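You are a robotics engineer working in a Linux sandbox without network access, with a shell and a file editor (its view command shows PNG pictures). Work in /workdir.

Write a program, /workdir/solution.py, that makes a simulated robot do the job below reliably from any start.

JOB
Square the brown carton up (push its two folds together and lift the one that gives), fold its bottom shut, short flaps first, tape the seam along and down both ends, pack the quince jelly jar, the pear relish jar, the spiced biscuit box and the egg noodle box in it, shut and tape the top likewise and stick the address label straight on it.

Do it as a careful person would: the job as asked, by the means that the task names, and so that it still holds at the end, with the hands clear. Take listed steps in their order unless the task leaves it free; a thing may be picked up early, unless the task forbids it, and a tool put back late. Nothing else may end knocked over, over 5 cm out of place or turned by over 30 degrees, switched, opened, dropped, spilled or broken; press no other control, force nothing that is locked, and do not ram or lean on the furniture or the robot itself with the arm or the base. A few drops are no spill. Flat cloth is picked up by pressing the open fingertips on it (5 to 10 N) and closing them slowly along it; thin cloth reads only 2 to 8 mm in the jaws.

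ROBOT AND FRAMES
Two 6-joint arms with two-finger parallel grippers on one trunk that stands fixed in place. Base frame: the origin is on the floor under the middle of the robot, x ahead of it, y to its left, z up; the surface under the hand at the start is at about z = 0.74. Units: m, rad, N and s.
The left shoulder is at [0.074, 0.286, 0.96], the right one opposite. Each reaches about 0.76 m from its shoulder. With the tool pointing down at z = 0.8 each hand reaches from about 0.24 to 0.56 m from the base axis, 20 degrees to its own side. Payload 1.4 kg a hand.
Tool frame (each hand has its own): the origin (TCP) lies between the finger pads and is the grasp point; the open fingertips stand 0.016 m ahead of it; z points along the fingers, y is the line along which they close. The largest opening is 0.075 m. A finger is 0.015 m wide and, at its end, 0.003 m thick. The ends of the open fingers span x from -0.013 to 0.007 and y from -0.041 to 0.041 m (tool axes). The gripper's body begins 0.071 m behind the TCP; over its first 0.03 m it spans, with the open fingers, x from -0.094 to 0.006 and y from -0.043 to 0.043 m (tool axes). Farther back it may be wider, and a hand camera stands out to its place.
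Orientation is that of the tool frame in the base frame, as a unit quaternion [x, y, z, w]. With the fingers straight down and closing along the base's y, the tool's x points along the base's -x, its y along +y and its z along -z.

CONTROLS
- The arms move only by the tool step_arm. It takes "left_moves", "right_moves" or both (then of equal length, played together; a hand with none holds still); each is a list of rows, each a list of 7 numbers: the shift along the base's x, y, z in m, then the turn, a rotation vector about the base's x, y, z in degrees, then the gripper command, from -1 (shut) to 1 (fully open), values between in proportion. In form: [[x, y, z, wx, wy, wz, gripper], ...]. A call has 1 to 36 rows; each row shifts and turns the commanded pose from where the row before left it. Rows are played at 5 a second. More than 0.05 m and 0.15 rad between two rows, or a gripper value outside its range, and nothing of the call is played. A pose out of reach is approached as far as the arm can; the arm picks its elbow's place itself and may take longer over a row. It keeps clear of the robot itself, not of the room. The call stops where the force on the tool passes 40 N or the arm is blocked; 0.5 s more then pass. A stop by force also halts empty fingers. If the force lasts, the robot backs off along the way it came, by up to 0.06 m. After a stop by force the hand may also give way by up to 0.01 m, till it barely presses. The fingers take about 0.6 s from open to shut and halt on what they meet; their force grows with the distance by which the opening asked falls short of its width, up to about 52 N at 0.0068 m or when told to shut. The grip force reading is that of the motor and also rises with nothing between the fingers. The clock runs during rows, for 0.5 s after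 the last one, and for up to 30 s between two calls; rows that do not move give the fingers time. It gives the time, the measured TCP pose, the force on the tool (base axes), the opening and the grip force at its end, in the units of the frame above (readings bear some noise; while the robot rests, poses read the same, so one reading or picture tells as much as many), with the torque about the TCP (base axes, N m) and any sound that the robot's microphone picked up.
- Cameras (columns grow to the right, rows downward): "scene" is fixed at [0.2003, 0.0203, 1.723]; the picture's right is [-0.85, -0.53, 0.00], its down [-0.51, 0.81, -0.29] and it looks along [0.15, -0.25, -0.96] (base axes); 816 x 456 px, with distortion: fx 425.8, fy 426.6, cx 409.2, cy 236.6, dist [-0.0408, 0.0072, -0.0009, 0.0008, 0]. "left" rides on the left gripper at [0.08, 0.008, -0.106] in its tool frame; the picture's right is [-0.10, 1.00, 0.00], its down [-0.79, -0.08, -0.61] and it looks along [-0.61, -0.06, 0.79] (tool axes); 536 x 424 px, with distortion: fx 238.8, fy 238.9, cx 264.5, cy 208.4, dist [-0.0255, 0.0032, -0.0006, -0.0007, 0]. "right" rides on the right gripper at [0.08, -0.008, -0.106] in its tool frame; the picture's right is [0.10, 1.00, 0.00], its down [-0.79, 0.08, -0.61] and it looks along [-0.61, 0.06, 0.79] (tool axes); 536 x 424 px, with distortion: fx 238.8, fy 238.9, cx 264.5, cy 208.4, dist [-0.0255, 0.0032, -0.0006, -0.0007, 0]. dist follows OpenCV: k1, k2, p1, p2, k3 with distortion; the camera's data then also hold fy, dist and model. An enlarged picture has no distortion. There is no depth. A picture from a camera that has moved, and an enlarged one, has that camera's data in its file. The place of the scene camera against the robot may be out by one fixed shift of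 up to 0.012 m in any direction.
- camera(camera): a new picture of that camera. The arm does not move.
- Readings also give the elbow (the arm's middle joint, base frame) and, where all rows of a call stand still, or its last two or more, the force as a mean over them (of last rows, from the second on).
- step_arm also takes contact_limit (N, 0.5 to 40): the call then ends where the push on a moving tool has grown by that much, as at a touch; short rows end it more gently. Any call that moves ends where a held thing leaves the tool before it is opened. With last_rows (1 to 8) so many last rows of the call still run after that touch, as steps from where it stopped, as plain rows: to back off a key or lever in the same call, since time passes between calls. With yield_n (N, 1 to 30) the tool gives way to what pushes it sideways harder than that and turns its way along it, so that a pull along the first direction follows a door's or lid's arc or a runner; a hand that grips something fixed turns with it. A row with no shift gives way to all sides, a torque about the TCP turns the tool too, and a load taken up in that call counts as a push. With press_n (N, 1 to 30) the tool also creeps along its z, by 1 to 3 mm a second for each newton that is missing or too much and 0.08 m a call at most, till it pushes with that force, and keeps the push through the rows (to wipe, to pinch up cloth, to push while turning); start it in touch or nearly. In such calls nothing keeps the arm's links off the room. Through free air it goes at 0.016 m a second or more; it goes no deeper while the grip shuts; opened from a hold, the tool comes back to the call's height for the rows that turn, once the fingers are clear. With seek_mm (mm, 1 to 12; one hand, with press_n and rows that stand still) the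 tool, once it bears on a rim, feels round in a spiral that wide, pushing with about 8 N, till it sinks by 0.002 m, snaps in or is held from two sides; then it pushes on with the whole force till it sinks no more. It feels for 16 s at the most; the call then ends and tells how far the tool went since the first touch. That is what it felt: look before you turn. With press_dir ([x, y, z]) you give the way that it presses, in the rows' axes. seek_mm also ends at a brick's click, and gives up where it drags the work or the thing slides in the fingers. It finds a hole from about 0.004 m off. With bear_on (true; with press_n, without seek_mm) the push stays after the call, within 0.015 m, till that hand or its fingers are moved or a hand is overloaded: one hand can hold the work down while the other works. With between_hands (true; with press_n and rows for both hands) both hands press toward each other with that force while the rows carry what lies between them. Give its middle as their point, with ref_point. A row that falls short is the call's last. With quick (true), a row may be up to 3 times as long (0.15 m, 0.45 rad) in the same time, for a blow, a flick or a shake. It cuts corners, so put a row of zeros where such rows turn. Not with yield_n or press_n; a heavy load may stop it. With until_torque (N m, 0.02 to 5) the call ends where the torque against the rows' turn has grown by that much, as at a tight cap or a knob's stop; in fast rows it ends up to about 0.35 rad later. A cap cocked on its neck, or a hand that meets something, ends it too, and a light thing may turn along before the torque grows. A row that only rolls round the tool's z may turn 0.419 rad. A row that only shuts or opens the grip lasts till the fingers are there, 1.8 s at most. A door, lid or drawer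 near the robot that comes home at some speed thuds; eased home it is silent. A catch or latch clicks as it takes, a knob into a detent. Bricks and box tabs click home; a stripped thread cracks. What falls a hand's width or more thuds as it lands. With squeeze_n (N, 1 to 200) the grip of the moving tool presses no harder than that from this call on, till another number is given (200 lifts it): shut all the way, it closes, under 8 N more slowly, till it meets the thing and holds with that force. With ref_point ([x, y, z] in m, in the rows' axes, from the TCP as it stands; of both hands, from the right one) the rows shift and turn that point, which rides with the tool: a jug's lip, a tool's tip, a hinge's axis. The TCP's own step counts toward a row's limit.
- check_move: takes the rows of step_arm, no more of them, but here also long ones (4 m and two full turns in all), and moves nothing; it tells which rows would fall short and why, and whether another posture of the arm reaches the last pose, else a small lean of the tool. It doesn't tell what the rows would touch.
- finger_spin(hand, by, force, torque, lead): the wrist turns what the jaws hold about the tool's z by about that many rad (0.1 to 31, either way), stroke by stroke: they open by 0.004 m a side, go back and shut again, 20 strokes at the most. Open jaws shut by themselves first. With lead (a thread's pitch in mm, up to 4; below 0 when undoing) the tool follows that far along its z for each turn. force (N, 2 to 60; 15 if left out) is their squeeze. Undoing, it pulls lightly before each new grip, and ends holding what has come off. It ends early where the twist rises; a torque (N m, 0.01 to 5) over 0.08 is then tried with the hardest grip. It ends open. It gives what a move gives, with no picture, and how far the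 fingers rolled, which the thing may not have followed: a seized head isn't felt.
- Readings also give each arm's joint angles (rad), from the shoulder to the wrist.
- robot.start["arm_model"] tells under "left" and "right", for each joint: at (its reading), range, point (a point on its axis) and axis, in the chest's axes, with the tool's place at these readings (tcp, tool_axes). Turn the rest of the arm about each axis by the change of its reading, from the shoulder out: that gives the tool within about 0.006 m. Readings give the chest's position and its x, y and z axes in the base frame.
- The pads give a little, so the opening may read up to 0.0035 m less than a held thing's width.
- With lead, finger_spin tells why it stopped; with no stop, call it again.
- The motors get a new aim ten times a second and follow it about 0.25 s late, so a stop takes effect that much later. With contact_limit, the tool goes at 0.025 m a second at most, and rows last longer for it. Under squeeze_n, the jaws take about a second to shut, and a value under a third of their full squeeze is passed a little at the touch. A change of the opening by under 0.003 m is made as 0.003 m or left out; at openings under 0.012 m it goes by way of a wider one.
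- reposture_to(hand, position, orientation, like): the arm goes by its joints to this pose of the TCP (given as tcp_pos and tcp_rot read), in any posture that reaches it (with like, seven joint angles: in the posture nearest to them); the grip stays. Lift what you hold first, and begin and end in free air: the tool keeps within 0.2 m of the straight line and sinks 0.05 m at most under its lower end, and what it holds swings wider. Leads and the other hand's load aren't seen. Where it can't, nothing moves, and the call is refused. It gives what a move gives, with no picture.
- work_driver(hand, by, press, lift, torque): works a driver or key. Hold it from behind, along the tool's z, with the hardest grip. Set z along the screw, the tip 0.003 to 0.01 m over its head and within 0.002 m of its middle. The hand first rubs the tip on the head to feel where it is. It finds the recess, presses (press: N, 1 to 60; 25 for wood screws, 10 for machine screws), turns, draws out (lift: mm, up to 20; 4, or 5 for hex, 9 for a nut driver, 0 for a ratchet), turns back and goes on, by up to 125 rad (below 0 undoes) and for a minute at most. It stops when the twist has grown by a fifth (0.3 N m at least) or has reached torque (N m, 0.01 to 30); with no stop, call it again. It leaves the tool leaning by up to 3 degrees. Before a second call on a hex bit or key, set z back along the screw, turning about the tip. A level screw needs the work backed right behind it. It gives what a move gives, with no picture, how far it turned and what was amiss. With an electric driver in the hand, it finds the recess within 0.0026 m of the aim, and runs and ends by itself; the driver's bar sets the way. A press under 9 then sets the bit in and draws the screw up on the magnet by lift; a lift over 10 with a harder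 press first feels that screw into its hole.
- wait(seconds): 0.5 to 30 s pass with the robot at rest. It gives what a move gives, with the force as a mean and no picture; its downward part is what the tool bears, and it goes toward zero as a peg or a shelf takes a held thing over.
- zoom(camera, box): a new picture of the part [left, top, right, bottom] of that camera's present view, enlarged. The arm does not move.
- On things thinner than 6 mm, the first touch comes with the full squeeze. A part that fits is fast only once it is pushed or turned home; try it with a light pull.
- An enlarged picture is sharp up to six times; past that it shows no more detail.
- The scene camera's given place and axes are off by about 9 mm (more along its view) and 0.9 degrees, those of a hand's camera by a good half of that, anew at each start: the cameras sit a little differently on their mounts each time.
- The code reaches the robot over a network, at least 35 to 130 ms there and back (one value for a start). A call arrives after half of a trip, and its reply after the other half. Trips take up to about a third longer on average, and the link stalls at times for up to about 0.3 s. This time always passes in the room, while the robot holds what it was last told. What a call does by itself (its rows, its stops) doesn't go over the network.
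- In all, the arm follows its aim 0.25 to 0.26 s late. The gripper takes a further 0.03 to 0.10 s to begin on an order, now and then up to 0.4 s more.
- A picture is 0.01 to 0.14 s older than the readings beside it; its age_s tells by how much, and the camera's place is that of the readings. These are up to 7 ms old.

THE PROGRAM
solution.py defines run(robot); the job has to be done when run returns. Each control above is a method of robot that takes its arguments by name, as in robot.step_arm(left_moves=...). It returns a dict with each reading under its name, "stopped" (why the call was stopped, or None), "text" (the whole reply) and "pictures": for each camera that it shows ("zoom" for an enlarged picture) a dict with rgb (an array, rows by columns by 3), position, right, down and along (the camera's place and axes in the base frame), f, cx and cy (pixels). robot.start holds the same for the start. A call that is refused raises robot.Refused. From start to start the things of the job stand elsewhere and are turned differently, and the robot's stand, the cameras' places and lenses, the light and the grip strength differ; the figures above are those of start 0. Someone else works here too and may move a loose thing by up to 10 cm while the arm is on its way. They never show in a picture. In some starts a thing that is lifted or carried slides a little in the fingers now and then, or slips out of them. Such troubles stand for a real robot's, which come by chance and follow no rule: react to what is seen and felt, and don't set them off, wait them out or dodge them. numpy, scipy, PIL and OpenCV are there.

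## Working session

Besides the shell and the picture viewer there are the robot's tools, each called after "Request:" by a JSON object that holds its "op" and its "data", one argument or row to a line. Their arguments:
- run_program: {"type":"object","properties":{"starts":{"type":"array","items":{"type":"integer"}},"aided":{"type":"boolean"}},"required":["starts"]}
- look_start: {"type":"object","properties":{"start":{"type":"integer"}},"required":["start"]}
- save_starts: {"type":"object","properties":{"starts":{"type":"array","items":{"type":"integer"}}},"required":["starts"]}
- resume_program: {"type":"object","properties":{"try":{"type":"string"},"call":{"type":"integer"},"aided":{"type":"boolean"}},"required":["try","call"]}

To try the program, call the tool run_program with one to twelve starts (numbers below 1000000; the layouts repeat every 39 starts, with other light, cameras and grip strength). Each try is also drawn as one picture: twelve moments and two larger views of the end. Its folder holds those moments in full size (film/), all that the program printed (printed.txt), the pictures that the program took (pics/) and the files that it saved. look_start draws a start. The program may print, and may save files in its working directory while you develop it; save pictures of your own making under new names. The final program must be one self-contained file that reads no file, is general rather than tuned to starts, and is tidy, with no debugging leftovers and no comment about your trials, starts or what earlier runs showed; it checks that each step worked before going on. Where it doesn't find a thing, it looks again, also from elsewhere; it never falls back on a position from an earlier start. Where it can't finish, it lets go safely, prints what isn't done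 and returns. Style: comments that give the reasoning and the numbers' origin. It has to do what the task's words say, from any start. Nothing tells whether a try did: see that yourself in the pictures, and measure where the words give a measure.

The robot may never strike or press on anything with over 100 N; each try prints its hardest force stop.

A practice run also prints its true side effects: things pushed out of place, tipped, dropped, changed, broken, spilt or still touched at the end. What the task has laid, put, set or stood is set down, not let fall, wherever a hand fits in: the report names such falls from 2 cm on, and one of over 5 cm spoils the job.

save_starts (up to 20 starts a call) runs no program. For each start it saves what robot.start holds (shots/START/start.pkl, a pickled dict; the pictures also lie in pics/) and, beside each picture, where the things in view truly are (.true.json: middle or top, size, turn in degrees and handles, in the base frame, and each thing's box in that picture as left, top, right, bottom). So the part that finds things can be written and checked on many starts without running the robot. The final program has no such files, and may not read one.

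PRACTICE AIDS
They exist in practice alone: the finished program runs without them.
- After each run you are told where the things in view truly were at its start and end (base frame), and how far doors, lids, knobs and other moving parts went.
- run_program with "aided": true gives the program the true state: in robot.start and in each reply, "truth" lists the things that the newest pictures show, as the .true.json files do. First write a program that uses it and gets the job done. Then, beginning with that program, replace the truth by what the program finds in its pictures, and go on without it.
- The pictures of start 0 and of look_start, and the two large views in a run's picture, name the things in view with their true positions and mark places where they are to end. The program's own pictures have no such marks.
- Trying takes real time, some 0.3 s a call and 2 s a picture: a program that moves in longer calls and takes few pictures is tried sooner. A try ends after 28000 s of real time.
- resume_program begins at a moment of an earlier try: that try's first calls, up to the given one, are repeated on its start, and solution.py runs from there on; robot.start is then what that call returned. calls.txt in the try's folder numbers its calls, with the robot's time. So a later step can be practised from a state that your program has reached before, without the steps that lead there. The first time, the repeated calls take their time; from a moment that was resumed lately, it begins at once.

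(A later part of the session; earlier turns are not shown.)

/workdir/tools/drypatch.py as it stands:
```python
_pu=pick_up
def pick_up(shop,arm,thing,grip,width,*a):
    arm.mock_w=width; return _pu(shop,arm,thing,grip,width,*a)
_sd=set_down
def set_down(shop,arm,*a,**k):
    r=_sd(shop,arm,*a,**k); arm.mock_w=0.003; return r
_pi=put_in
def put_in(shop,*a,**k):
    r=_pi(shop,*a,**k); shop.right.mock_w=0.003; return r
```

```bash
cd /workdir; cat src/j_tape.py src/k_pack.py exp/s1.py
```

```text
# ---------------------------------------------------------------- picking up and setting down

def pick_up(shop, arm, thing, grip, width, squeeze, lift):
    """Take a thing that is so wide by a grip (the tool's pose in its frame); False if it has to be tried anew."""
    rig, opening = shop.rig, min(WIDEST, width + 0.026)
    shop.go(arm, thing.pose @ grip @ Pose(-0.055 * Z), grip=opening)
    if not shop.find(thing, arm):
        return False
    if norm(arm.pose.p - (thing.pose @ grip).p) > 0.07:
        shop.go(arm, thing.pose @ grip @ Pose(-0.055 * Z))
    rig.move(arm, thing.pose @ grip @ Pose(-0.03 * Z), step=0.015)
    rig.settle(arm)
    rig.move(arm, thing.pose @ grip, step=0.01)
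    rig.settle(arm)
    # Shut at full speed, a finger that meets the thing first would strike it.
    rig.move(arm, arm.target, grip=width - 0.004, rows=7, squeeze_n=squeeze)
    rig.move(arm, arm.target, grip=0, rows=3)
    shop.note("grip", thing.pose.p)
    if abs(arm.width - width) < 0.006:
        # The jaws centre it and turn it square to them; the hand's other errors stay.
        arm.carry(thing, grip.inv() + (arm.pose.inv() @ (thing.pose @ grip.p)) * (1, 0, 1))
        stood, thing.pose = thing.pose, None
        rig.move(arm, arm.target, rows=2)
        rig.move(arm, arm.target + lift * Z, step=0.012)
        if abs(arm.width - width) < 0.006:
            return True
        arm.carry(None)
        thing.pose = stood
    rig.move(arm, arm.target, grip=opening, rows=5)
    rig.move(arm, arm.target @ Pose(-0.055 * Z), step=0.015)
    shop.find(thing, arm)
    return False


def set_down(shop, arm, pose, above=0.05):
    """Lower the held thing onto its place, let that take the weight, and let go."""
    rig, thing, tool = shop.rig, arm.load, pose @ arm.hold.inv()
    shop.go(arm, tool + above * Z)
    rig.settle(arm)
    rig.move(arm, tool + 0.01 * Z, step=0.015)
    rig.move(arm, tool, step=0.004)
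    arm.carry(None)
    rig.play({arm: [arm.goal] * 3})
    thing.pose, arm.grip = pose, arm.width - 0.004
    shop.note("down", thing.pose.p)
    rig.move(arm, tool, grip=min(WIDEST, arm.width + 0.024), rows=7)
    rig.move(arm, tool @ Pose(-0.055 * Z), step=0.015)


# ---------------------------------------------------------------- the tape gun
# Only with the tool's x toward the roller can the wrist lean the gun as far as the work needs.
# The wrist does not roll far enough to take it so as it lies, so it is turned on its board first.

HANDLE = 0.024
WORKING = Pose((-0.057, -0.0175, 0.027), axes(-Z, x=X))
TURNING = [Pose((-0.08, -0.0175, 0.027), rot(Y, -tilt) @ axes(-Z, x=-X)) for tilt in (0, 15, 30)]


def grasp_stations(pose, grip):
    return [(pose @ grip, 0.05), (pose @ grip @ Pose(-0.055 * Z), 0.05), (pose @ grip + 0.03 * Z, 0.05)]


def shift_gun(shop, places, then=()):
    """Lay the gun on the best of the places, where the grips then will be within reach."""
    right, gun = shop.right, shop.gun
    grip, place = shop.choose(right, [((grip, place), grasp_stations(gun.pose, grip) + [station for each in (grip, *then)
                                                                                      for station in grasp_stations(place, each)])
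                                      for grip in TURNING for place in places], shop.all(gun, shop.gun_board))
    if not pick_up(shop, right, gun, grip, HANDLE, 200, 0.025):
        return False
    set_down(shop, right, place, 0.025)
    return True


def take_gun(shop):
    right, gun, board = shop.right, shop.gun, shop.gun_board.pose
    shop.find(gun)
    shop.gun_home = shop.gun_home or gun.pose
    for _ in range(6):
        if min(right.room(inverse(1, pose)) for pose, _ in grasp_stations(gun.pose, WORKING)) < 0.05:
            shift_gun(shop, [level(*(board @ (along * Y))[:2], yaw, BOARD) @ Pose(-vec(*HUB, 0))
                             for yaw in range(20, 76, 5) for along in (-0.06, -0.03, 0, 0.03, 0.06)], [WORKING])
        elif pick_up(shop, right, gun, WORKING, HANDLE, 200, 0.07):
            shop.gun_rest = right.target @ right.hold - 0.07 * Z
            return
    raise Trouble("the right hand does not get hold of the tape gun")


def return_gun(shop):
    if not any(shift_gun(shop, [shop.gun_home]) for _ in range(4)):
        raise Trouble("the tape gun is not back in its place")


# ---------------------------------------------------------------- taping
# A station of the roller is its x and z in the rim's frame, how far the gun leans from level
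# toward the right, and the force along x and z. Tape sticks where the roller presses with 3 N
# or more; it rips as it comes off the roll, and snaps on the blade as the gun is lifted away.

ON_TOP, ON_END = SHEET / 2 + 0.01, LONG + SHEET + 0.01
TOP_LEAN, END_LEAN = 60, 125


def gun_hand(shop, x, z, tilt):
    return shop.carton.pose @ Pose((x, 0, z), rot(Y, tilt) @ rot(X, 90)) @ Pose(-ROLLER) @ shop.right.hold.inv()


def roll(shop, *stations):
    """Take the roller from the first station through the others; True if tape came off."""
    right, rows = shop.right, []
    for start, end in zip(np.array(stations), np.array(stations[1:])):
        count = max(2, (np.abs(end - start) / (0.008, 0.008, 5, 2, 2)).max())
        rows += [start + share * (end - start) for share in steps(0, 1, 1 / count)]
    shop.rig.play({right: [right.solve(gun_hand(shop, *row[:3])) for row in rows]},
                  {right: [(right.hold @ ROLLER, shop.carton.pose.R @ vec(row[3], 0, row[4])) for row in rows]})
    log('ROLL', np.round(stations[-1], 3), (shop.carton.pose.inv() @ (right.pose @ right.hold @ ROLLER)).round(3), (right.felt(right.hold @ ROLLER) @ shop.carton.pose.R).round(1))
    return "rip" in shop.rig.heard


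def bring_gun(shop, x, z, tilt):
    """Hold the roller at a station, and look again at both the gun and the carton."""
    shop.go(shop.right, gun_hand(shop, x, z, tilt))
    shop.see_held(shop.right)
    shop.see_carton()
    shop.rig.move(shop.right, gun_hand(shop, x, z, tilt), rows=2)
    shop.rig.settle(shop.right)


def cut(shop, x, tilt):
    roll(shop, (x, ON_TOP, tilt, 0, -7), (x, ON_TOP, tilt, 0, 0), (x, ON_TOP + 0.02, tilt, 0, 0))
    shop.rig.move(shop.right, gun_hand(shop, x, 0.08, tilt), gun_hand(shop, x + 0.12, 0.11, tilt))


def tape_seam(shop):
    """Roll tape along the seam; the left hand makes way once the roller holds the flaps down."""
    rig, left = shop.rig, shop.left
    start, end = LONG - 0.006, 0.006 - LONG
    bring_gun(shop, start, ON_TOP + 0.02, TOP_LEAN)
    roll(shop, (start, ON_TOP + 0.02, TOP_LEAN, 0, 0), (start, ON_TOP, TOP_LEAN, 0, 0), (start, ON_TOP, TOP_LEAN, 0, -8),
         (0.04, ON_TOP, TOP_LEAN, 0, -8))
    rig.move(left, left.target, force=-2 * Z, rows=3)
    rig.move(left, left.target + 0.015 * Z, left.target + 0.03 * Z - 0.12 * shop.carton.pose.R[:, 0], rows=3)
    shop.park(left)
    roll(shop, (0.04, ON_TOP, TOP_LEAN, 0, -8), (end, ON_TOP, TOP_LEAN - 15, 0, -7))
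    cut(shop, end, TOP_LEAN - 15)
    shop.go(shop.right, gun_hand(shop, ON_END + 0.04, 0.03, END_LEAN))
    shop.note("seam")
    if not longs_shut(shop):
        raise Trouble("the tape does not hold the flaps")


def brace(shop):
    """Straddle the upper left edge: one finger holds the carton down, the other backs its end wall."""
    rig, left, rim = shop.rig, shop.left, shop.carton.pose
    options = []
    for tilt in (35, 45, 55, 62):
        for sign in (1, -1):
            for askew in (0, 10, 20):
                R = rot(Z, askew) @ axes(X * sin(tilt) - Z * cos(tilt), x=sign * Y)
                pose = rim @ at_point(vec(0.02 * cos(tilt) - LONG - SHEET, 0, SHEET / 2 - 0.02 * sin(tilt)), R, TIP)
                options.append((pose, [(pose, 0.04, *shop.carton.shapes), (pose @ BACK, 0.04)]))
    pose = shop.choose(left, options)
    shop.go(left, pose @ BACK, grip=0.04)
    if shop.carton_moved():
        return brace(shop)
    rig.move(left, pose + 0.008 * Z - 0.008 * rim.R[:, 0], step=0.012)
    rig.settle(left)
    rig.move(left, pose - 0.003 * rim.R[:, 0], force=-2 * Z, rows=4)
    rig.move(left, pose, force=-7 * Z + 1.5 * rim.R[:, 0], rows=4)


def tape_end(shop):
    """Roll tape up the right end wall, and on over the seam's tape."""
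    rig, left = shop.rig, shop.left
    low, high, start = -0.048, -0.008, LONG - 0.006
    shop.go(shop.right, gun_hand(shop, ON_END + 0.04, 0.03, END_LEAN))
    brace(shop)
    bring_gun(shop, ON_END + 0.015, low, END_LEAN)
    roll(shop, (ON_END + 0.015, low, END_LEAN, 0, 0), (ON_END, low, END_LEAN, -2, 0))
    rig.play({left: [left.goal]}, {left: (TIP, -7 * Z + 3.5 * shop.carton.pose.R[:, 0])})
    roll(shop, (ON_END, low, END_LEAN, -2, 0), (ON_END, low, END_LEAN, -5.5, 0))
    for a, b in zip(np.linspace(low, high, 5), np.linspace(low, high, 5)[1:]):
        roll(shop, (ON_END, a, END_LEAN, -5.5, 0), (ON_END, b, END_LEAN, -5.5, 0))
    shop.note("wall")
    roll(shop, (ON_END, high, END_LEAN, -5.5, 0), (ON_END, high, END_LEAN, -2, 0))
    rig.play({left: [left.goal]}, {left: (TIP, -7 * Z)})
    roll(shop, (ON_END, high, END_LEAN, -2, 0), (ON_END + 0.008, high, END_LEAN, 0, 0), (ON_END + 0.006, ON_TOP + 0.012, END_LEAN - 15, 0, 0),
         (start, ON_TOP + 0.014, TOP_LEAN, 0, 0))
    shop.see_carton()
    roll(shop, (start, ON_TOP + 0.014, TOP_LEAN, 0, 0), (start, ON_TOP, TOP_LEAN, 0, 0), (start, ON_TOP, TOP_LEAN, 0, -7),
         (0.05, ON_TOP, TOP_LEAN, 0, -7))
    cut(shop, 0.05, TOP_LEAN)
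    rig.move(left, left.target, rows=3)
    rig.move(left, left.target @ BACK, step=0.012)
    shop.note("end")


# ---------------------------------------------------------------- turning the carton with both hands

def quarter_turn(shop):
    """Turn the standing carton clockwise about its middle, with a fingertip of each hand on opposite walls."""
    rig = shop.rig

    def hand(arm, key, share, gap=0.0):
        frame, R = start.toward(end, share) @ Pose(R=rot(Z, -90 * quarters)), rot(Z, -90 * share * key[1]) @ key[0]
        point = frame @ vec(arm.side * (deep + SHEET + gap), arm.side * (0.018 - wide), -0.016)
        return at_point(point, R, foremost(R, -arm.side * frame.R[:, 0]))

    for _ in range(4):
        start, keys = shop.carton.pose, {}
        quarters = round(heading(start.R[:, 0]) / 90)
        deep, wide = (WIDE, LONG) if quarters % 2 else (LONG, WIDE)
        end = level(*work_place(shop).p[:2], 90 * quarters - 90, start.p[2])
        states = [(share, gap, shop.carton.but(pose=start.toward(end, share)).shapes)
                  for share, gap in ((0, 0), (1, 0), (0.33, 0), (0.67, 0), (0, 0.015))]
        for arm, tilts in ((shop.left, (30, 45, 60)), (shop.right, (2, 8, 15, 25))):
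            options = [(lean(arm.side * azimuth, tilt, roll), follows) for azimuth in range(0, 121, 30) for tilt in tilts
                       for roll in range(-180, 180, 30) for follows in (0, 0.5, 1)]
            keys[arm] = shop.choose(arm, [(key, [(hand(arm, key, share, gap), 0, *shapes) for share, gap, shapes in states])
                                          for key in options], mate=False)
        for arm in rig.arms:
            shop.go(arm, hand(arm, keys[arm], 0, 0.015), grip=0)
        if not shop.carton_moved():
            break
    rig.settle(*rig.arms)
    rig.play({arm: arm.line(hand(arm, keys[arm], 0), rows=4) + [arm.solve(hand(arm, keys[arm], share)) for share in steps(0, 1, 0.05)]
              for arm in rig.arms})
    rig.settle(*rig.arms, within=0.002)
    rig.play({arm: arm.line(hand(arm, keys[arm], 1, 0.015), hand(arm, keys[arm], 1, 0.02) + 0.05 * Z, step=0.015) for arm in rig.arms})
    shop.carton = shop.carton.but(pose=end)
    shop.see_carton(shift=0.012)


def half_turn(shop):
    quarter_turn(shop)
    quarter_turn(shop)
    shop.carton = shop.carton.but(pose=shop.carton.pose @ Pose(R=rot(Z, 180)))


def lay_over(shop):
    """Clamp the standing carton between the fingertips, and lay it on its far wall with the open end toward the robot.

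    It is held near the wall that has to come up, so that its own weight helps it over."""
    rig, carton = shop.rig, shop.carton
    pivot, place = vec(0, -0.045, -0.05), work_place(shop)
    lying = carton.but(pose=place @ Pose(0.075 * Y, rot(X, -90)))
    lying = lying.but(pose=lying.pose + (TABLE - lying.lowest) * Z)

    def state(share):
        R = carton.pose.toward(lying.pose, share).R
        moving = carton.but(pose=at_point((1 - share) * (carton.pose @ pivot) + share * (lying.pose @ pivot), R, pivot))
        return moving.but(pose=moving.pose + (TABLE - moving.lowest + 0.012 * sin(180 * share) ** 0.5) * Z)

    def hand(arm, key, share, gap=0.0):
        frame = frames[share]
        R = frame.R @ rot(X, max(0, 90 * share - key[1])) @ key[0]
        return at_point(frame @ (pivot + arm.side * (LONG + SHEET + gap) * X), R, foremost(R, -arm.side * frame.R[:, 0]))

    shares = np.linspace(0, 1, 21)
    frames, keys = {share: state(share).pose for share in shares}, {}
    for arm in rig.arms:
        options = [(rot(X, raised) @ axes(-arm.side * X * cos(slant) - Z * sin(slant), x=-Y) @ rot(Z, roll), follows)
                   for slant in (35, 45, 55) for raised in range(15, 91, 15) for roll in (-90, 0, 90) for follows in (70,)]
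        states = [(share, gap, state(share).shapes) for share, gap in ((0, 0.02), (1, 0.02), *((share, 0) for share in shares[::5]))]
        keys[arm] = shop.choose(arm, [(key, [(hand(arm, key, share, gap), 0, *shapes) for share, gap, shapes in states]) for key in options], mate=False)
    for arm in rig.arms:
        shop.go(arm, hand(arm, keys[arm], 0, 0.02), grip=0)
    if shop.carton_moved():
        return lay_over(shop)
    rig.settle(*rig.arms)

    def both(shares, gap, squeeze, press=0):
        rig.play({arm: arm.line(*(hand(arm, keys[arm], share, gap) for share in shares)) for arm in rig.arms},
                 {arm: (TIP, -arm.side * squeeze * place.R[:, 0] - press * Z) for arm in rig.arms})

    for gap in (0.005, 0):
        both([0] * 3, gap, 0)
    both([0] * 4, 0, 5)
    shop.note("clamped")
    for k in range(1, 21, 2):
        both(shares[k:k + 2], 0, 5)
        shop.note(f"s{k + 1}"); keep(rig.look(shop.right), 'rr')
    both([1] * 3, 0, 5, 1.5)
    shop.note("laid")
    both([1] * 3, 0, 0)
    both([1] * 3, 0.02, 0)
    shop.carton = Carton(lying.pose @ Pose(-DEEP * Z, rot(X, 180)), -carton.skew, floored=True)
    shop.park(shop.left)
    shop.see_carton(shop.right, shift=0.012)


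# ---------------------------------------------------------------- packing
# The hand fits between the flaps only with its jaws closing along the carton's length, near the
# middle, and with the fingers' straight edges toward a long wall. So the goods go in two rows of
# two, each against a long wall, and the carton stands endwise to the right arm, whose wrist can
# then face either wall.

class Slot:
    """How a good is packed: its size along the carton and across it, its place (x, and the side
    of y), the turns of the hand that grip it so, and how far from its middle it is held."""

    def __init__(self, size, x, side, yaws, squeeze, toward=0.0):
        self.width, self.squeeze = size[0], squeeze
        self.frame = Pose((x, side * (WIDE - size[1] / 2 - 0.004), 0.006 - DEEP), rot(Z, -90 * side))
        # Any lower, and the hand's camera would meet a flap. The lean centres the hand's body between the flaps.
        hold = Pose((-toward, 0, 0.058), lean(0, 6))
        self.grips = [Pose(R=rot(Z, yaw)) @ hold for yaw in yaws]
        self.tool = self.frame @ hold


# Light boxes are spoilt by a hard grip.
SLOTS = [Slot((0.048, 0.075), -0.037, 1, (0, 180), 10, 0.012), Slot((0.06, 0.048), -0.033, -1, (90, 270), 10),
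         *(Slot((0.05, 0.055), 0.038, side, range(0, 360, 20), 20) for side in (1, -1))]


def pack_place(shop):
    work = work_place(shop).p
    place = vec(max(0.39, shop.front(work[1]) + 0.095), max(work[1] - 0.06, min(work[1], -0.25)), TABLE)
    return level(*place[:2], bearing(shop.right, place) + 180, TABLE)


def reach_stations(pose, width):
    return [(pose, min(WIDEST, width + 0.026)), (pose @ Pose(-0.055 * Z), WIDEST), (pose + 0.06 * Z, width)]


def packable(shop, good, slot, pose):
    """The score and the grip with which the right hand can take a good from a pose, pointing straight down."""
    return shop.rank(shop.right, [(grip, reach_stations(pose @ grip, slot.width)) for grip in slot.grips], shop.all(good), False)


def free_places(shop, good, slot):
    """Poses on the table or the parts board, clear of all else, from which a good can be packed."""
    spots = np.array([[x, y, BOARD + 0.03, 0.0] for x in np.arange(0.24, 0.5, 0.01) for y in np.arange(-0.2, 0.14, 0.01)])
    on_board = shop.board.shapes[0].beyond(shop.board.pose.inv() @ spots[:, :3])[:, :2].max(1)
    margins = [0.44 - np.linalg.norm(spots[:, :2] - (0.06, -0.3), axis=1), 0.56 - np.linalg.norm(spots[:, :2] - (0.06, 0.3), axis=1),
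               3 * (np.abs(on_board + 0.005) - 0.03), spots[:, 0] - shop.front(0) - 0.04]
    margins += [shape.gaps(spots) - 0.055 for shape in shop.room(good, shop.board, shop.gun_board)]
    margins += [shape.gaps(spots) - 0.09 for shape in shop.carton.shapes]
    best = np.min(margins, 0).argmax()
    places = [level(*spots[best, :2], good.place[2] + turned, BOARD if on_board[best] < 0 else TABLE) for turned in range(-90, 91, 30)]
    scores = [packable(shop, good, slot, place)[0] for place in places]
    log('spot', spots[best, :2], np.min(margins, 0)[best].round(3), np.round(scores, 1))
    return [place for place, score in zip(places, scores) if score >= min(0.8, max(scores) - 0.1)]


def relay(shop, good, slot):
    """Bring a good nearer with a leaning hand, as the right one has to point straight down to pack it."""
    places, size, plans = free_places(shop, good, slot), 2 * good.parts[0].half, []
    height = max(shape.corners()[:, 2].max() for shape in good.parts)
    for arm in shop.rig.arms:
        options = []
        for yaw in range(0, 360, 90 if good.period else 15):
            width = size[0] if yaw % 180 else size[1]
            for tilt in (0, 15, 30, 40, 50, -15, -30) if width < 0.065 else ():
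                for askew in (0, -8, 8) if good.period else (0,):
                    grip = Pose((0, 0, height - 0.014), lean(yaw, tilt) @ rot(X, askew))
                    for place in places:
                        options.append(((arm, grip, width, place), reach_stations(good.pose @ grip, width) + reach_stations(place @ grip, width), askew))
        for exact in (True, False):
            score, key = shop.rank(arm, [option[:2] for option in options if exact == (option[2] == 0)], shop.all(good), False)
            plans.append((min(score, 1) - 0.7 * (not exact) - 0.01 * len(plans), key))
    score, key = max(plans, key=lambda plan: plan[0])
    SCORES.append(('relay', score)); log('relay', good.name, round(score, 2), key and (key[0].name, key[1].R[:, 2].round(2)))
    if key is None:
        raise Trouble(f"{good.name} is out of reach")
    arm, grip, width, place = key
    shop.park(shop.right if arm is shop.left else shop.left)
    if pick_up(shop, arm, good, grip, width, slot.squeeze, 0.06):
        set_down(shop, arm, place)
    shop.park(shop.left)


def put_in(shop, slot, grip):
    """Lower the held good into the carton clear of the flaps, take it to its wall, and set it down there."""
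    rig, right = shop.rig, shop.right

    def hand(height, off_wall=0.0, tilt=0.0):
        rim = shop.carton.pose
        pose = rim @ slot.tool @ Pose(-slid * X) + height * Z + off_wall * (rim.R @ slot.frame.R[:, 0])
        return pose.turned(rot(rim.R[:, 1], tilt), pose.p - 0.03 * Z)

    slid = 0.0
    # High up, the wrist cannot point straight down.
    tilt = shop.choose(right, [(tilt, [(hand(0.18, 0.018, tilt), 0)]) for tilt in (0, 8, 16)])
    shop.go(right, hand(0.18, 0.018, tilt))
    shop.see_held(right)
    slid = np.clip((right.hold.p - grip.inv().p)[0] / 2, -0.005, 0.005)
    shop.see_carton(near=2, far=2)
    rig.move(right, hand(0.18, 0.018, tilt), step=0.015)
    for nudge in (0, 0.004, 0.008):
        outward = nudge * shop.carton.pose.R @ unit(np.sign(slot.frame.p) * (1, 1, 0))
        rig.move(right, hand(0.1, 0.012), hand(0.078) + outward, step=0.012)
        rig.settle(right)
        # One that stops short has come down on a neighbour.
        if all(rig.move(right, hand(height) + outward, step=0.008) and right.pose.p[2] < right.target.p[2] + 0.016 for height in (0.035, 0)):
            break
        shop.note("short")
        rig.move(right, hand(0.085), step=0.012)
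        shop.see_carton(near=2, far=2)
    else:
        raise Trouble(f"{right.load.name} does not go into the carton")
    shop.note("in")
    right.carry(None)
    rig.move(right, right.target - 0.002 * Z, rows=3)
    right.grip = right.width
    rig.move(right, right.target, grip=right.width + 0.009, rows=5)
    shop.note("left")
    rig.move(right, hand(0.07), hand(0.135, 0.004), step=0.015)


def pack_next(shop):
    """Pack the good that is easiest to take; its place is then free for those out of reach."""
    right, waiting = shop.right, [(good, slot) for good, slot in zip(shop.goods, SLOTS) if good.pose]
    for _ in range(6):
        score, grip, good, slot = max(((*packable(shop, good, slot, good.pose), good, slot) for good, slot in waiting), key=lambda o: o[0])
        log('direct', good.name, round(score, 2))
        if score < 0.4:
            relay(shop, *min(waiting, key=lambda each: norm(each[0].pose.p[:2] - (0.06, -0.3))))
        elif pick_up(shop, right, good, grip, slot.width, slot.squeeze, 0.06):
            put_in(shop, slot, grip)
            return
    raise Trouble("the goods are not all packed")


def gun_down(s): set_down(s, s.right, s.gun_rest)
def look_goods(s):
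    for good in s.goods: s.find(good, s.left)
STAGES = [('survey', lambda s: s.survey()), ('slide', slide_to_board), ('open', open_carton), ('stand', lambda s: stand_up(s, work_place(s))), ('square', square_up),
  ('pre', lambda s: (start_fold(s, 'right', s.grip), start_fold(s, 'left'))), ('shorts', press_shorts), ('longs', press_longs),
  ('gun', take_gun), ('seam', tape_seam), ('end1', tape_end), ('down1', gun_down), ('spin', half_turn), ('gun2', take_gun), ('end2', tape_end), ('down2', gun_down),
  ('lay', lay_over), ('stand2', lambda s: stand_up(s, pack_place(s))), ('goods', look_goods), *((f'pack{k}', pack_next) for k in range(4)),
  ('pre2', lambda s: (start_fold(s, 'right', draw_to_work(s, [0])), start_fold(s, 'left'))), ('shorts2', press_shorts), ('longs2', press_longs),
  ('gun3', take_gun), ('seam2', tape_seam), ('end3', tape_end), ('down3', gun_down), ('spin2', half_turn), ('gun4', take_gun), ('end4', tape_end), ('down4', gun_down),
  ('return', return_gun)]
def run(robot): run_stages(robot, STAGES)
```

```bash
cd /workdir; cat src/z_dev.py; cat tools/dry.py; cat tools/lg.sh
```

```text
# ================================================================ dev harness
import glob, json, os, pickle, sys, types, traceback, time
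np.set_printoptions(precision=4, suppress=True, linewidth=190)
DRY = False
_out = None


def log(*a):
    global _out
    if DRY: return print(*a)
    _out = _out or open('log.txt', 'w', buffering=1)
    print(f'[{PX.n} {PX.t:.0f}s]', *a, file=_out)


class Proxy:
    def __init__(s, robot):
        s.r, s.start, s.n, s.T, s.t, s.Refused = robot, robot.start, 0, {}, robot.start['time_s'], robot.Refused
        s.note(robot.start)

    def note(s, rep):
        s.now = {x['name'].replace('brown carton ', ''): x for x in rep.get('truth') or []}
        s.T.update(s.now); s.t = rep.get('time_s', s.t); s.last = rep

    def __getattr__(s, name):
        def call(**kw):
            rep = getattr(s.r, name)(**kw); s.n += 1; s.note(rep)
            t = rep['text']
            if rep.get('stopped'): log('   STOP', rep['stopped'][:150], where())
            if 'out of reach' in t and name == 'step_arm':
                i = t.index('out of reach'); log('   SHORT', t[max(0, i - 12):i + 270].replace('\n', ' '), where())
            if rep.get('heard'): log('   SOUND', str(rep['heard'])[:70], where())
            return rep
        return call


def where(n=2):
    skip = ('call', 'play', 'move', 'where', '_choose', 'choose', '_see', 'note', '_note', 'settle', '_find')
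    return '<' + ' '.join(f'{f.name}:{f.lineno}' for f in [f for f in traceback.extract_stack() if f.name not in skip][::-1][:n]) + '>'


def _register():
    m = sys.modules.setdefault('sol', types.ModuleType('sol'))
    for k, v in list(globals().items()):
        if isinstance(v, type) and v.__module__ in (__name__, 'builtins', 'sol') and k not in dir(__builtins__):
            v.__module__ = 'sol'; setattr(m, k, v)


def ck(name, shop):
    if DRY: return
    _register(); rig = shop.rig; r = rig.robot; rig.robot = shop.fit = None
    for v in rig.lenses.values(): v.rgb = None
    pickle.dump((shop, name, r.n, r.T), open(f'ck_{r.n:04d}_{r.t:.1f}_{name}.pkl', 'wb')); rig.robot = r
    log(f'== ck {name}')


def truth_text():
    s = ''; x = PX.now.get('brown carton')
    if x: s += f" C={x['centre']} yaw={x['yaw']:.0f} tilt={x['tilt']}"
    for n, x in sorted(PX.now.items()):
        if 'now' in x: s += f" {''.join(w[0] for w in n.split())}={x['now']:.0f}"
    return s


def keep(view, tag):
    if not DRY: cv2.imwrite(f'k{PX.n:04d}_{tag}.jpg', view.rgb[..., ::-1], [cv2.IMWRITE_JPEG_QUALITY, 88])
    return view


def keep_fit(fit, shapes, tag):
    tiles = []
    for o in getattr(fit, 'outlines', [])[-4:]:
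        v = o.view; s = 400 / max(v.size); img = cv2.resize(v.rgb, None, fx=s, fy=s, interpolation=cv2.INTER_AREA)
        for p, r in zip((v.project(o.place(shapes)[o.kept]) + .5) * s - .5, o.rim):
            if abs(p).max() < 900: cv2.circle(img, (int(p[0] * 16), int(p[1] * 16)), 16, (255, 0, 0) if r else (0, 80, 255), -1, cv2.LINE_AA, 4)
        t = np.zeros((400, 400, 3), np.uint8); t[:img.shape[0], :img.shape[1]] = img; tiles.append(t)
    if tiles: cv2.imwrite(f'k{PX.n:04d}_{tag}.jpg', np.hstack(tiles)[..., ::-1], [cv2.IMWRITE_JPEG_QUALITY, 88])


def _note(self, tag, point=None):
    s = ''
    for a in self.rig.arms:
        s += f' {a.name[0]}: F={a.felt().round(1)} err={(1000 * (a.pose.p - a.target.p)).round()} w={a.width:.4f}'
    if not DRY:
        lens = self.rig.preview(); p = self.carton.pose @ (-0.03 * Z) if point is None else point; u = lens.project(p); h = 0.2 * lens.f / norm(p - lens.pose.p)
        box = np.r_[np.maximum(u - h, 0), np.minimum(u + h, lens.size)]
        if (box[2:] - box[:2]).min() > 20: keep(self.rig.look(None, box), tag.replace(' ', '_'))
    log('NOTE', tag, s, truth_text())
Shop.note = _note
_see0, _choose0, _find0 = Shop.see_carton, Shop.choose, Shop.find


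def _see(self, *a, **k):
    if DRY: return self.carton
    before = self.carton
    try: return _see0(self, *a, **k)
    finally:
        c, f = self.carton, self.fit
        keep_fit(f, before.varied(*f.values).shapes, 'fit')
        log(f'SEE q={f.quality:.2f} n={len(getattr(f,"outlines",[]))} d={(1000 * f.values[:2]).round()} p={c.pose.p.round(3)} yaw={heading(c.pose.R[:, 0]):.1f} skew={c.skew:.1f} folds={[round(v) for v in c.folds.values()]} |', truth_text(), where(1))


def why(self, arm, stations, boxes=None, mate=True):
    names = {id(CHEST): 'chest', id(TABLE_TOP): 'table'}; out = []
    others = self.mate(arm) if mate is True else None if mate is False else mate
    for k, (pose, width, *touched) in enumerate(stations):
        q = inverse(arm.side, pose); r = arm.room(q)
        if q is None: out.append((-9, f's{k}:far')); continue
        j = np.minimum(q - RANGE[:, 0], RANGE[:, 1] - q).argmin(); out.append((r / 0.15, f's{k}:J{j + 1} {r:.2f}'))
        for b in [CHEST, *(self.room() if boxes is None else boxes)]:
            g = b.gaps(arm_balls(arm, q, width)[0]).min(); out.append((g / 0.012, f's{k}:{names.get(id(b), b.paint)} {g:.3f}'))
        for i, b in enumerate([TABLE_TOP, *touched]):
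            g = clearance(arm, q, [], None, width, [b]); out.append((g / 0.012, f's{k}:touch{i - 1} {g:.3f}'))
        if others is not None: g = clearance(arm, q, [], others, width); out.append((g / 0.012, f's{k}:mate {g:.3f}'))
    out.sort(); return out[0][0], ', '.join(t for _, t in out[:3])


def _choose(self, arm, options, *a, **k):
    t = time.time(); options = list(options)
    try: key = _choose0(self, arm, options, *a, **k)
    except Trouble:
        rooms = [min(arm.room(inverse(arm.side, s[0])) for s in st) for _, st in options]
        for w in sorted(why(self, arm, options[i][1], *a, **k) for i in np.argsort(rooms)[-12:])[-3:]: log('  WHY', w[1], where(1))
        raise
    st = [s for kk, s in options if kk is key][0]; R = st[0][0].R
    log(f'choose {arm.name[0]} {self.score:.2f} #{[kk is key for kk, s in options].index(True)}/{len(options)} az={heading(R[:, 2]):.0f} tilt={math.degrees(math.acos(-R[2, 2])):.0f} x={R[:, 0].round(1)} {time.time() - t:.1f}s', why(self, arm, st, *a, **k)[1] if self.score < 0.9 else '', where(1))
    SCORES.append((where(2), self.score)); return key


def _find(self, thing, *a):
    if DRY: return True
    before = thing.place; r = _find0(self, thing, *a)
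    log(f'FIND {thing.name} q={self.fit.quality:.2f}', thing.place.round(3), 'moved', ((thing.place - before) * (1000, 1000, 1)).round(), where(1)); return r
Shop.see_carton, Shop.choose, Shop.find = _see, _choose, _find
_held0 = Shop.see_held


def _held(self, arm):
    if DRY: return True
    hold, thing = arm.hold, arm.load; r = _held0(self, arm); f = self.fit
    keep_fit(f, moved(arm.pose @ Pose((f.values[0], 0, f.values[1]), rot(Y, f.values[2])) @ hold, thing.parts), 'held')
    log(f'HELD q={f.quality:.2f} n={len(getattr(f,"outlines",[]))} slid={(f.values * (1000, 1000, 1)).round(1)} +-{(f.doubt * (1000, 1000, 1)).round(1)} w={arm.width:.4f} F={arm.felt().round(1)}', where(1)); return r
Shop.see_held = _held
SCORES = []


def run_stages(robot, stages, until=None):
    global PX
    PX = Proxy(robot); _register(); names = [n for n, _ in stages]; first = 0
    if robot.start['time_s'] > 0:
        path = sorted(glob.glob(f"/workdir/runs/*/ck_*_{robot.start['time_s']:.1f}_*.pkl"))
        for p in path[::-1]:
            shop, name, n, T = pickle.load(open(p, 'rb'))
            if norm(shop.right.read_pose.p - robot.start['right_tcp_pos']) < 0.002: break
        else: raise RuntimeError('no ck')
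        fresh = Shop(types.SimpleNamespace(start=pickle.load(open('/workdir/shots/0/start.pkl', 'rb'))))
        for new, old in [(fresh, shop), (fresh.rig, shop.rig), *zip(fresh.things, shop.things), *zip(fresh.rig.arms, shop.rig.arms)]:
            for k, v in new.__dict__.items():
                if k not in old.__dict__ or k in ('parts', 'weight', 'middle'): setattr(old, k, v)
        shop.rig.robot = PX; PX.n = n; first = names.index(name) + 1; print('resumed', p)
    else:
        shop = Shop(PX)
    for name, stage in stages[first:]:
        try: stage(shop)
        except Exception as e:
            if DRY: raise
            log(traceback.format_exc()); print('FAILED in', name, repr(e), f'call {PX.n} t={PX.t:.0f}'); shop.carton and shop.note('failed'); return
        ck(name, shop)
        if name == until: break
    print(f'done to {name} call {PX.n} t={PX.t:.0f}')
"""dry.py [-v] [layouts...] : run solution.py on a kinematic mock with perception bypassed"""
import sys,pickle,runpy,os,io,contextlib,traceback,collections
exec(open('/workdir/tools/lay.py').read().split("if __name__")[0])
class Mock:
    class Refused(Exception): pass
    def __init__(s,n):
        s.start=pickle.load(open(f'/workdir/shots/{n}/start.pkl','rb')); s.t=0
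        s.pose={h:Pose(s.start[h+'_tcp_pos'],Rotation.from_quat(s.start[h+'_tcp_rot']).as_matrix()) for h in('left','right')}; s.g={'left':1,'right':1}
    def rep(s,**k):
        r=dict(s.start); r.update(stopped=None,text='',time_s=round(s.t,1),heard=None)
        for h,sd in(('left',-1),('right',1)):
            arm=getattr(s.shop,h); q=arm.goal-arm.sag(arm.goal)
            r[h+'_joint angles']=np.insert(q,2,0).tolist(); r[h+'_tcp_pos']=s.pose[h].p.tolist(); r[h+'_tcp_rot']=Rotation.from_matrix(s.pose[h].R).as_quat().tolist(); r[h+'_gripper_width']=max((s.g[h]+1)*0.0375,getattr(arm,'mock_w',0.003))
        r.update(k); return r
    def step_arm(s,**kw):
        for h in('left','right'):
            for r in kw.get(h+'_moves',[]):
                assert norm(r[:3])<=0.05 and norm(np.radians(r[3:6]))<=0.15 and abs(r[6])<=1
                s.pose[h]=Pose(s.pose[h].p+r[:3],turn(np.radians(r[3:6]))@s.pose[h].R); s.g[h]=r[6]
        s.t+=0.5+0.2*max(len(kw.get(h+'_moves',[])) for h in('left','right')); return s.rep()
    def wait(s,seconds): s.t+=seconds; return s.rep()
    def camera(s,camera): return s.rep(pictures={camera:s.start['pictures'][camera]})
    def zoom(s,camera,box): return s.rep(pictures={'zoom':s.start['pictures'][camera]})
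BOARDS={5:(0.5,0.14,-90),11:(0.365,-0.005,101),25:(0.47,0.16,-90),36:(0.43,0.08,-90)}
def fake_survey(G,n,mk):
    def survey(s):
        mk.shop=s; o=layout(n); lv=G['level']; rng=np.random.default_rng(n)
        B=lv(*BOARDS[n],TABLE) if n in BOARDS else lv(*o['B'].p[:2],heading(o['B'].R[:,0]),TABLE)
        s.board.pose=B; T=o['T']; yaw=heading(B.R[:,0])
        for th,nm,d in zip(s.goods,('spiced biscuit box','egg noodle box','pear relish jar','quince jelly jar'),((-0.052,-0.044),(0.057,-0.045),(0.047,-0.13),(-0.048,-0.13))):
            p=T[nm]['centre'] if nm in T else B@vec(*d,0); th.pose=lv(*p[:2],yaw,BOARD)
        s.feeder.pose=lv(*(B@vec(0,0.075,0))[:2],yaw+90,BOARD)
        g=(o['G'].p[0],o['G'].p[1],heading(o['G'].R[:,0])) if 'G' in o else (B.p[0]+rng.uniform(-0.02,0.02),B.p[1]-rng.uniform(0.575,0.63),rng.uniform(-8,10))
        s.gun.pose=lv(*g,BOARD); s.gun_board.pose=lv(g[0],g[1],g[2]+90,TABLE)
        e=B.p[0]-rng.uniform(0.18,0.21); s.edge=lv(e,0,0,TABLE); s.card.pose=lv(e+0.39,B.p[1]-0.3,0,TABLE)
        K=o['K']; s.carton=G['Carton'](lv(*(K@vec(0.0675,0,0))[:2],heading(K.R[:,0]))@G['Pose'](-0.0505*Y,rot(X,90)),88).resting()
        s.rig.play({a:G['joint_line'](a.side,a.goal,G['PARKED']) for a in s.rig.arms})
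    return survey
def one(n,verbose):
    g=runpy.run_path('/workdir/solution.py'); G=g['run'].__globals__; G['DRY']=True; mk=Mock(n); S=G['Shop']
    S.survey=fake_survey(G,n,mk); G['Arm'].strain=lambda s: np.zeros(6); S.tell_apart=lambda s,*a,**k: 0
    if os.path.exists('/workdir/tools/drypatch.py'): exec(open('/workdir/tools/drypatch.py').read(),G)
    buf=io.StringIO(); err=None
    try:
        with contextlib.redirect_stdout(sys.stdout if verbose else buf): g['run'](mk)
    except Exception as e: err=(traceback.format_exc()[-500:] if type(e).__name__!='Trouble' else f'{e} '+' '.join(f'{f.name}:{f.lineno}' for f in traceback.extract_tb(e.__traceback__)[3:]))
    return n,err,mk.t,G['SCORES']
if __name__=='__main__':
    os.makedirs('/tmp/dry',exist_ok=True); os.chdir('/tmp/dry'); v='-v' in sys.argv; ns=[int(a) for a in sys.argv[1:] if a!='-v'] or range(39)
    import multiprocessing as mp
    res=[one(n,v) for n in ns] if len(ns)==1 else mp.get_context('fork').Pool(2).starmap(one,[(n,v) for n in ns],1)
    low=collections.defaultdict(list)
    errs=collections.defaultdict(list)
    for n,err,t,sc in res:
        if err: errs[err if 'File' in err else __import__('re').sub(r'\[.*?\]','[]',err)].append(n)
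    for e,l in errs.items(): print('FAIL',l,e.replace('_choose','').replace('the ',''))
    for n,err,t,sc in res:
        for w,s in sc: low[w].append((round(s,2),n))
    print('ok',sum(not r[1] for r in res),'of',len(res),'time',round(np.mean([r[2] for r in res])))
    for w,l in low.items():
      if min(l)[0]<float(os.environ.get('LOW',0.9)): print(w,'median',np.median([s for s,_ in l]).round(2),'worst',' '.join(f'{s}({n})' for s,n in sorted(l)[:5]))
#!/bin/bash
# lg.sh run start [from-pattern] : compact log
f=/workdir/runs/$1_start$2/log.txt
awk -v p="${3:-.}" '$0 ~ p {on=1} on' $f | grep -v '^  File\|^    [a-z~^]\|^  *[~^]\|^Trace\|^$' | sed -E 's/ [a-z]*t[f]=-?[0-3]( |$)/ /g; s/ [a-z]*t[f]=-?[0-3]( |$)/ /g; s/ [bflr]bf=-?[01]( |$)/ /g; s/ [bflr]bf=-?[01]( |$)/ /g; s/ [br]w=[0-9]+//g; s/folds=\[0, 0, 0, 0\] //; s/  +/ /g; s/\[ /[/g' | cut -c1-${W:-200}
```

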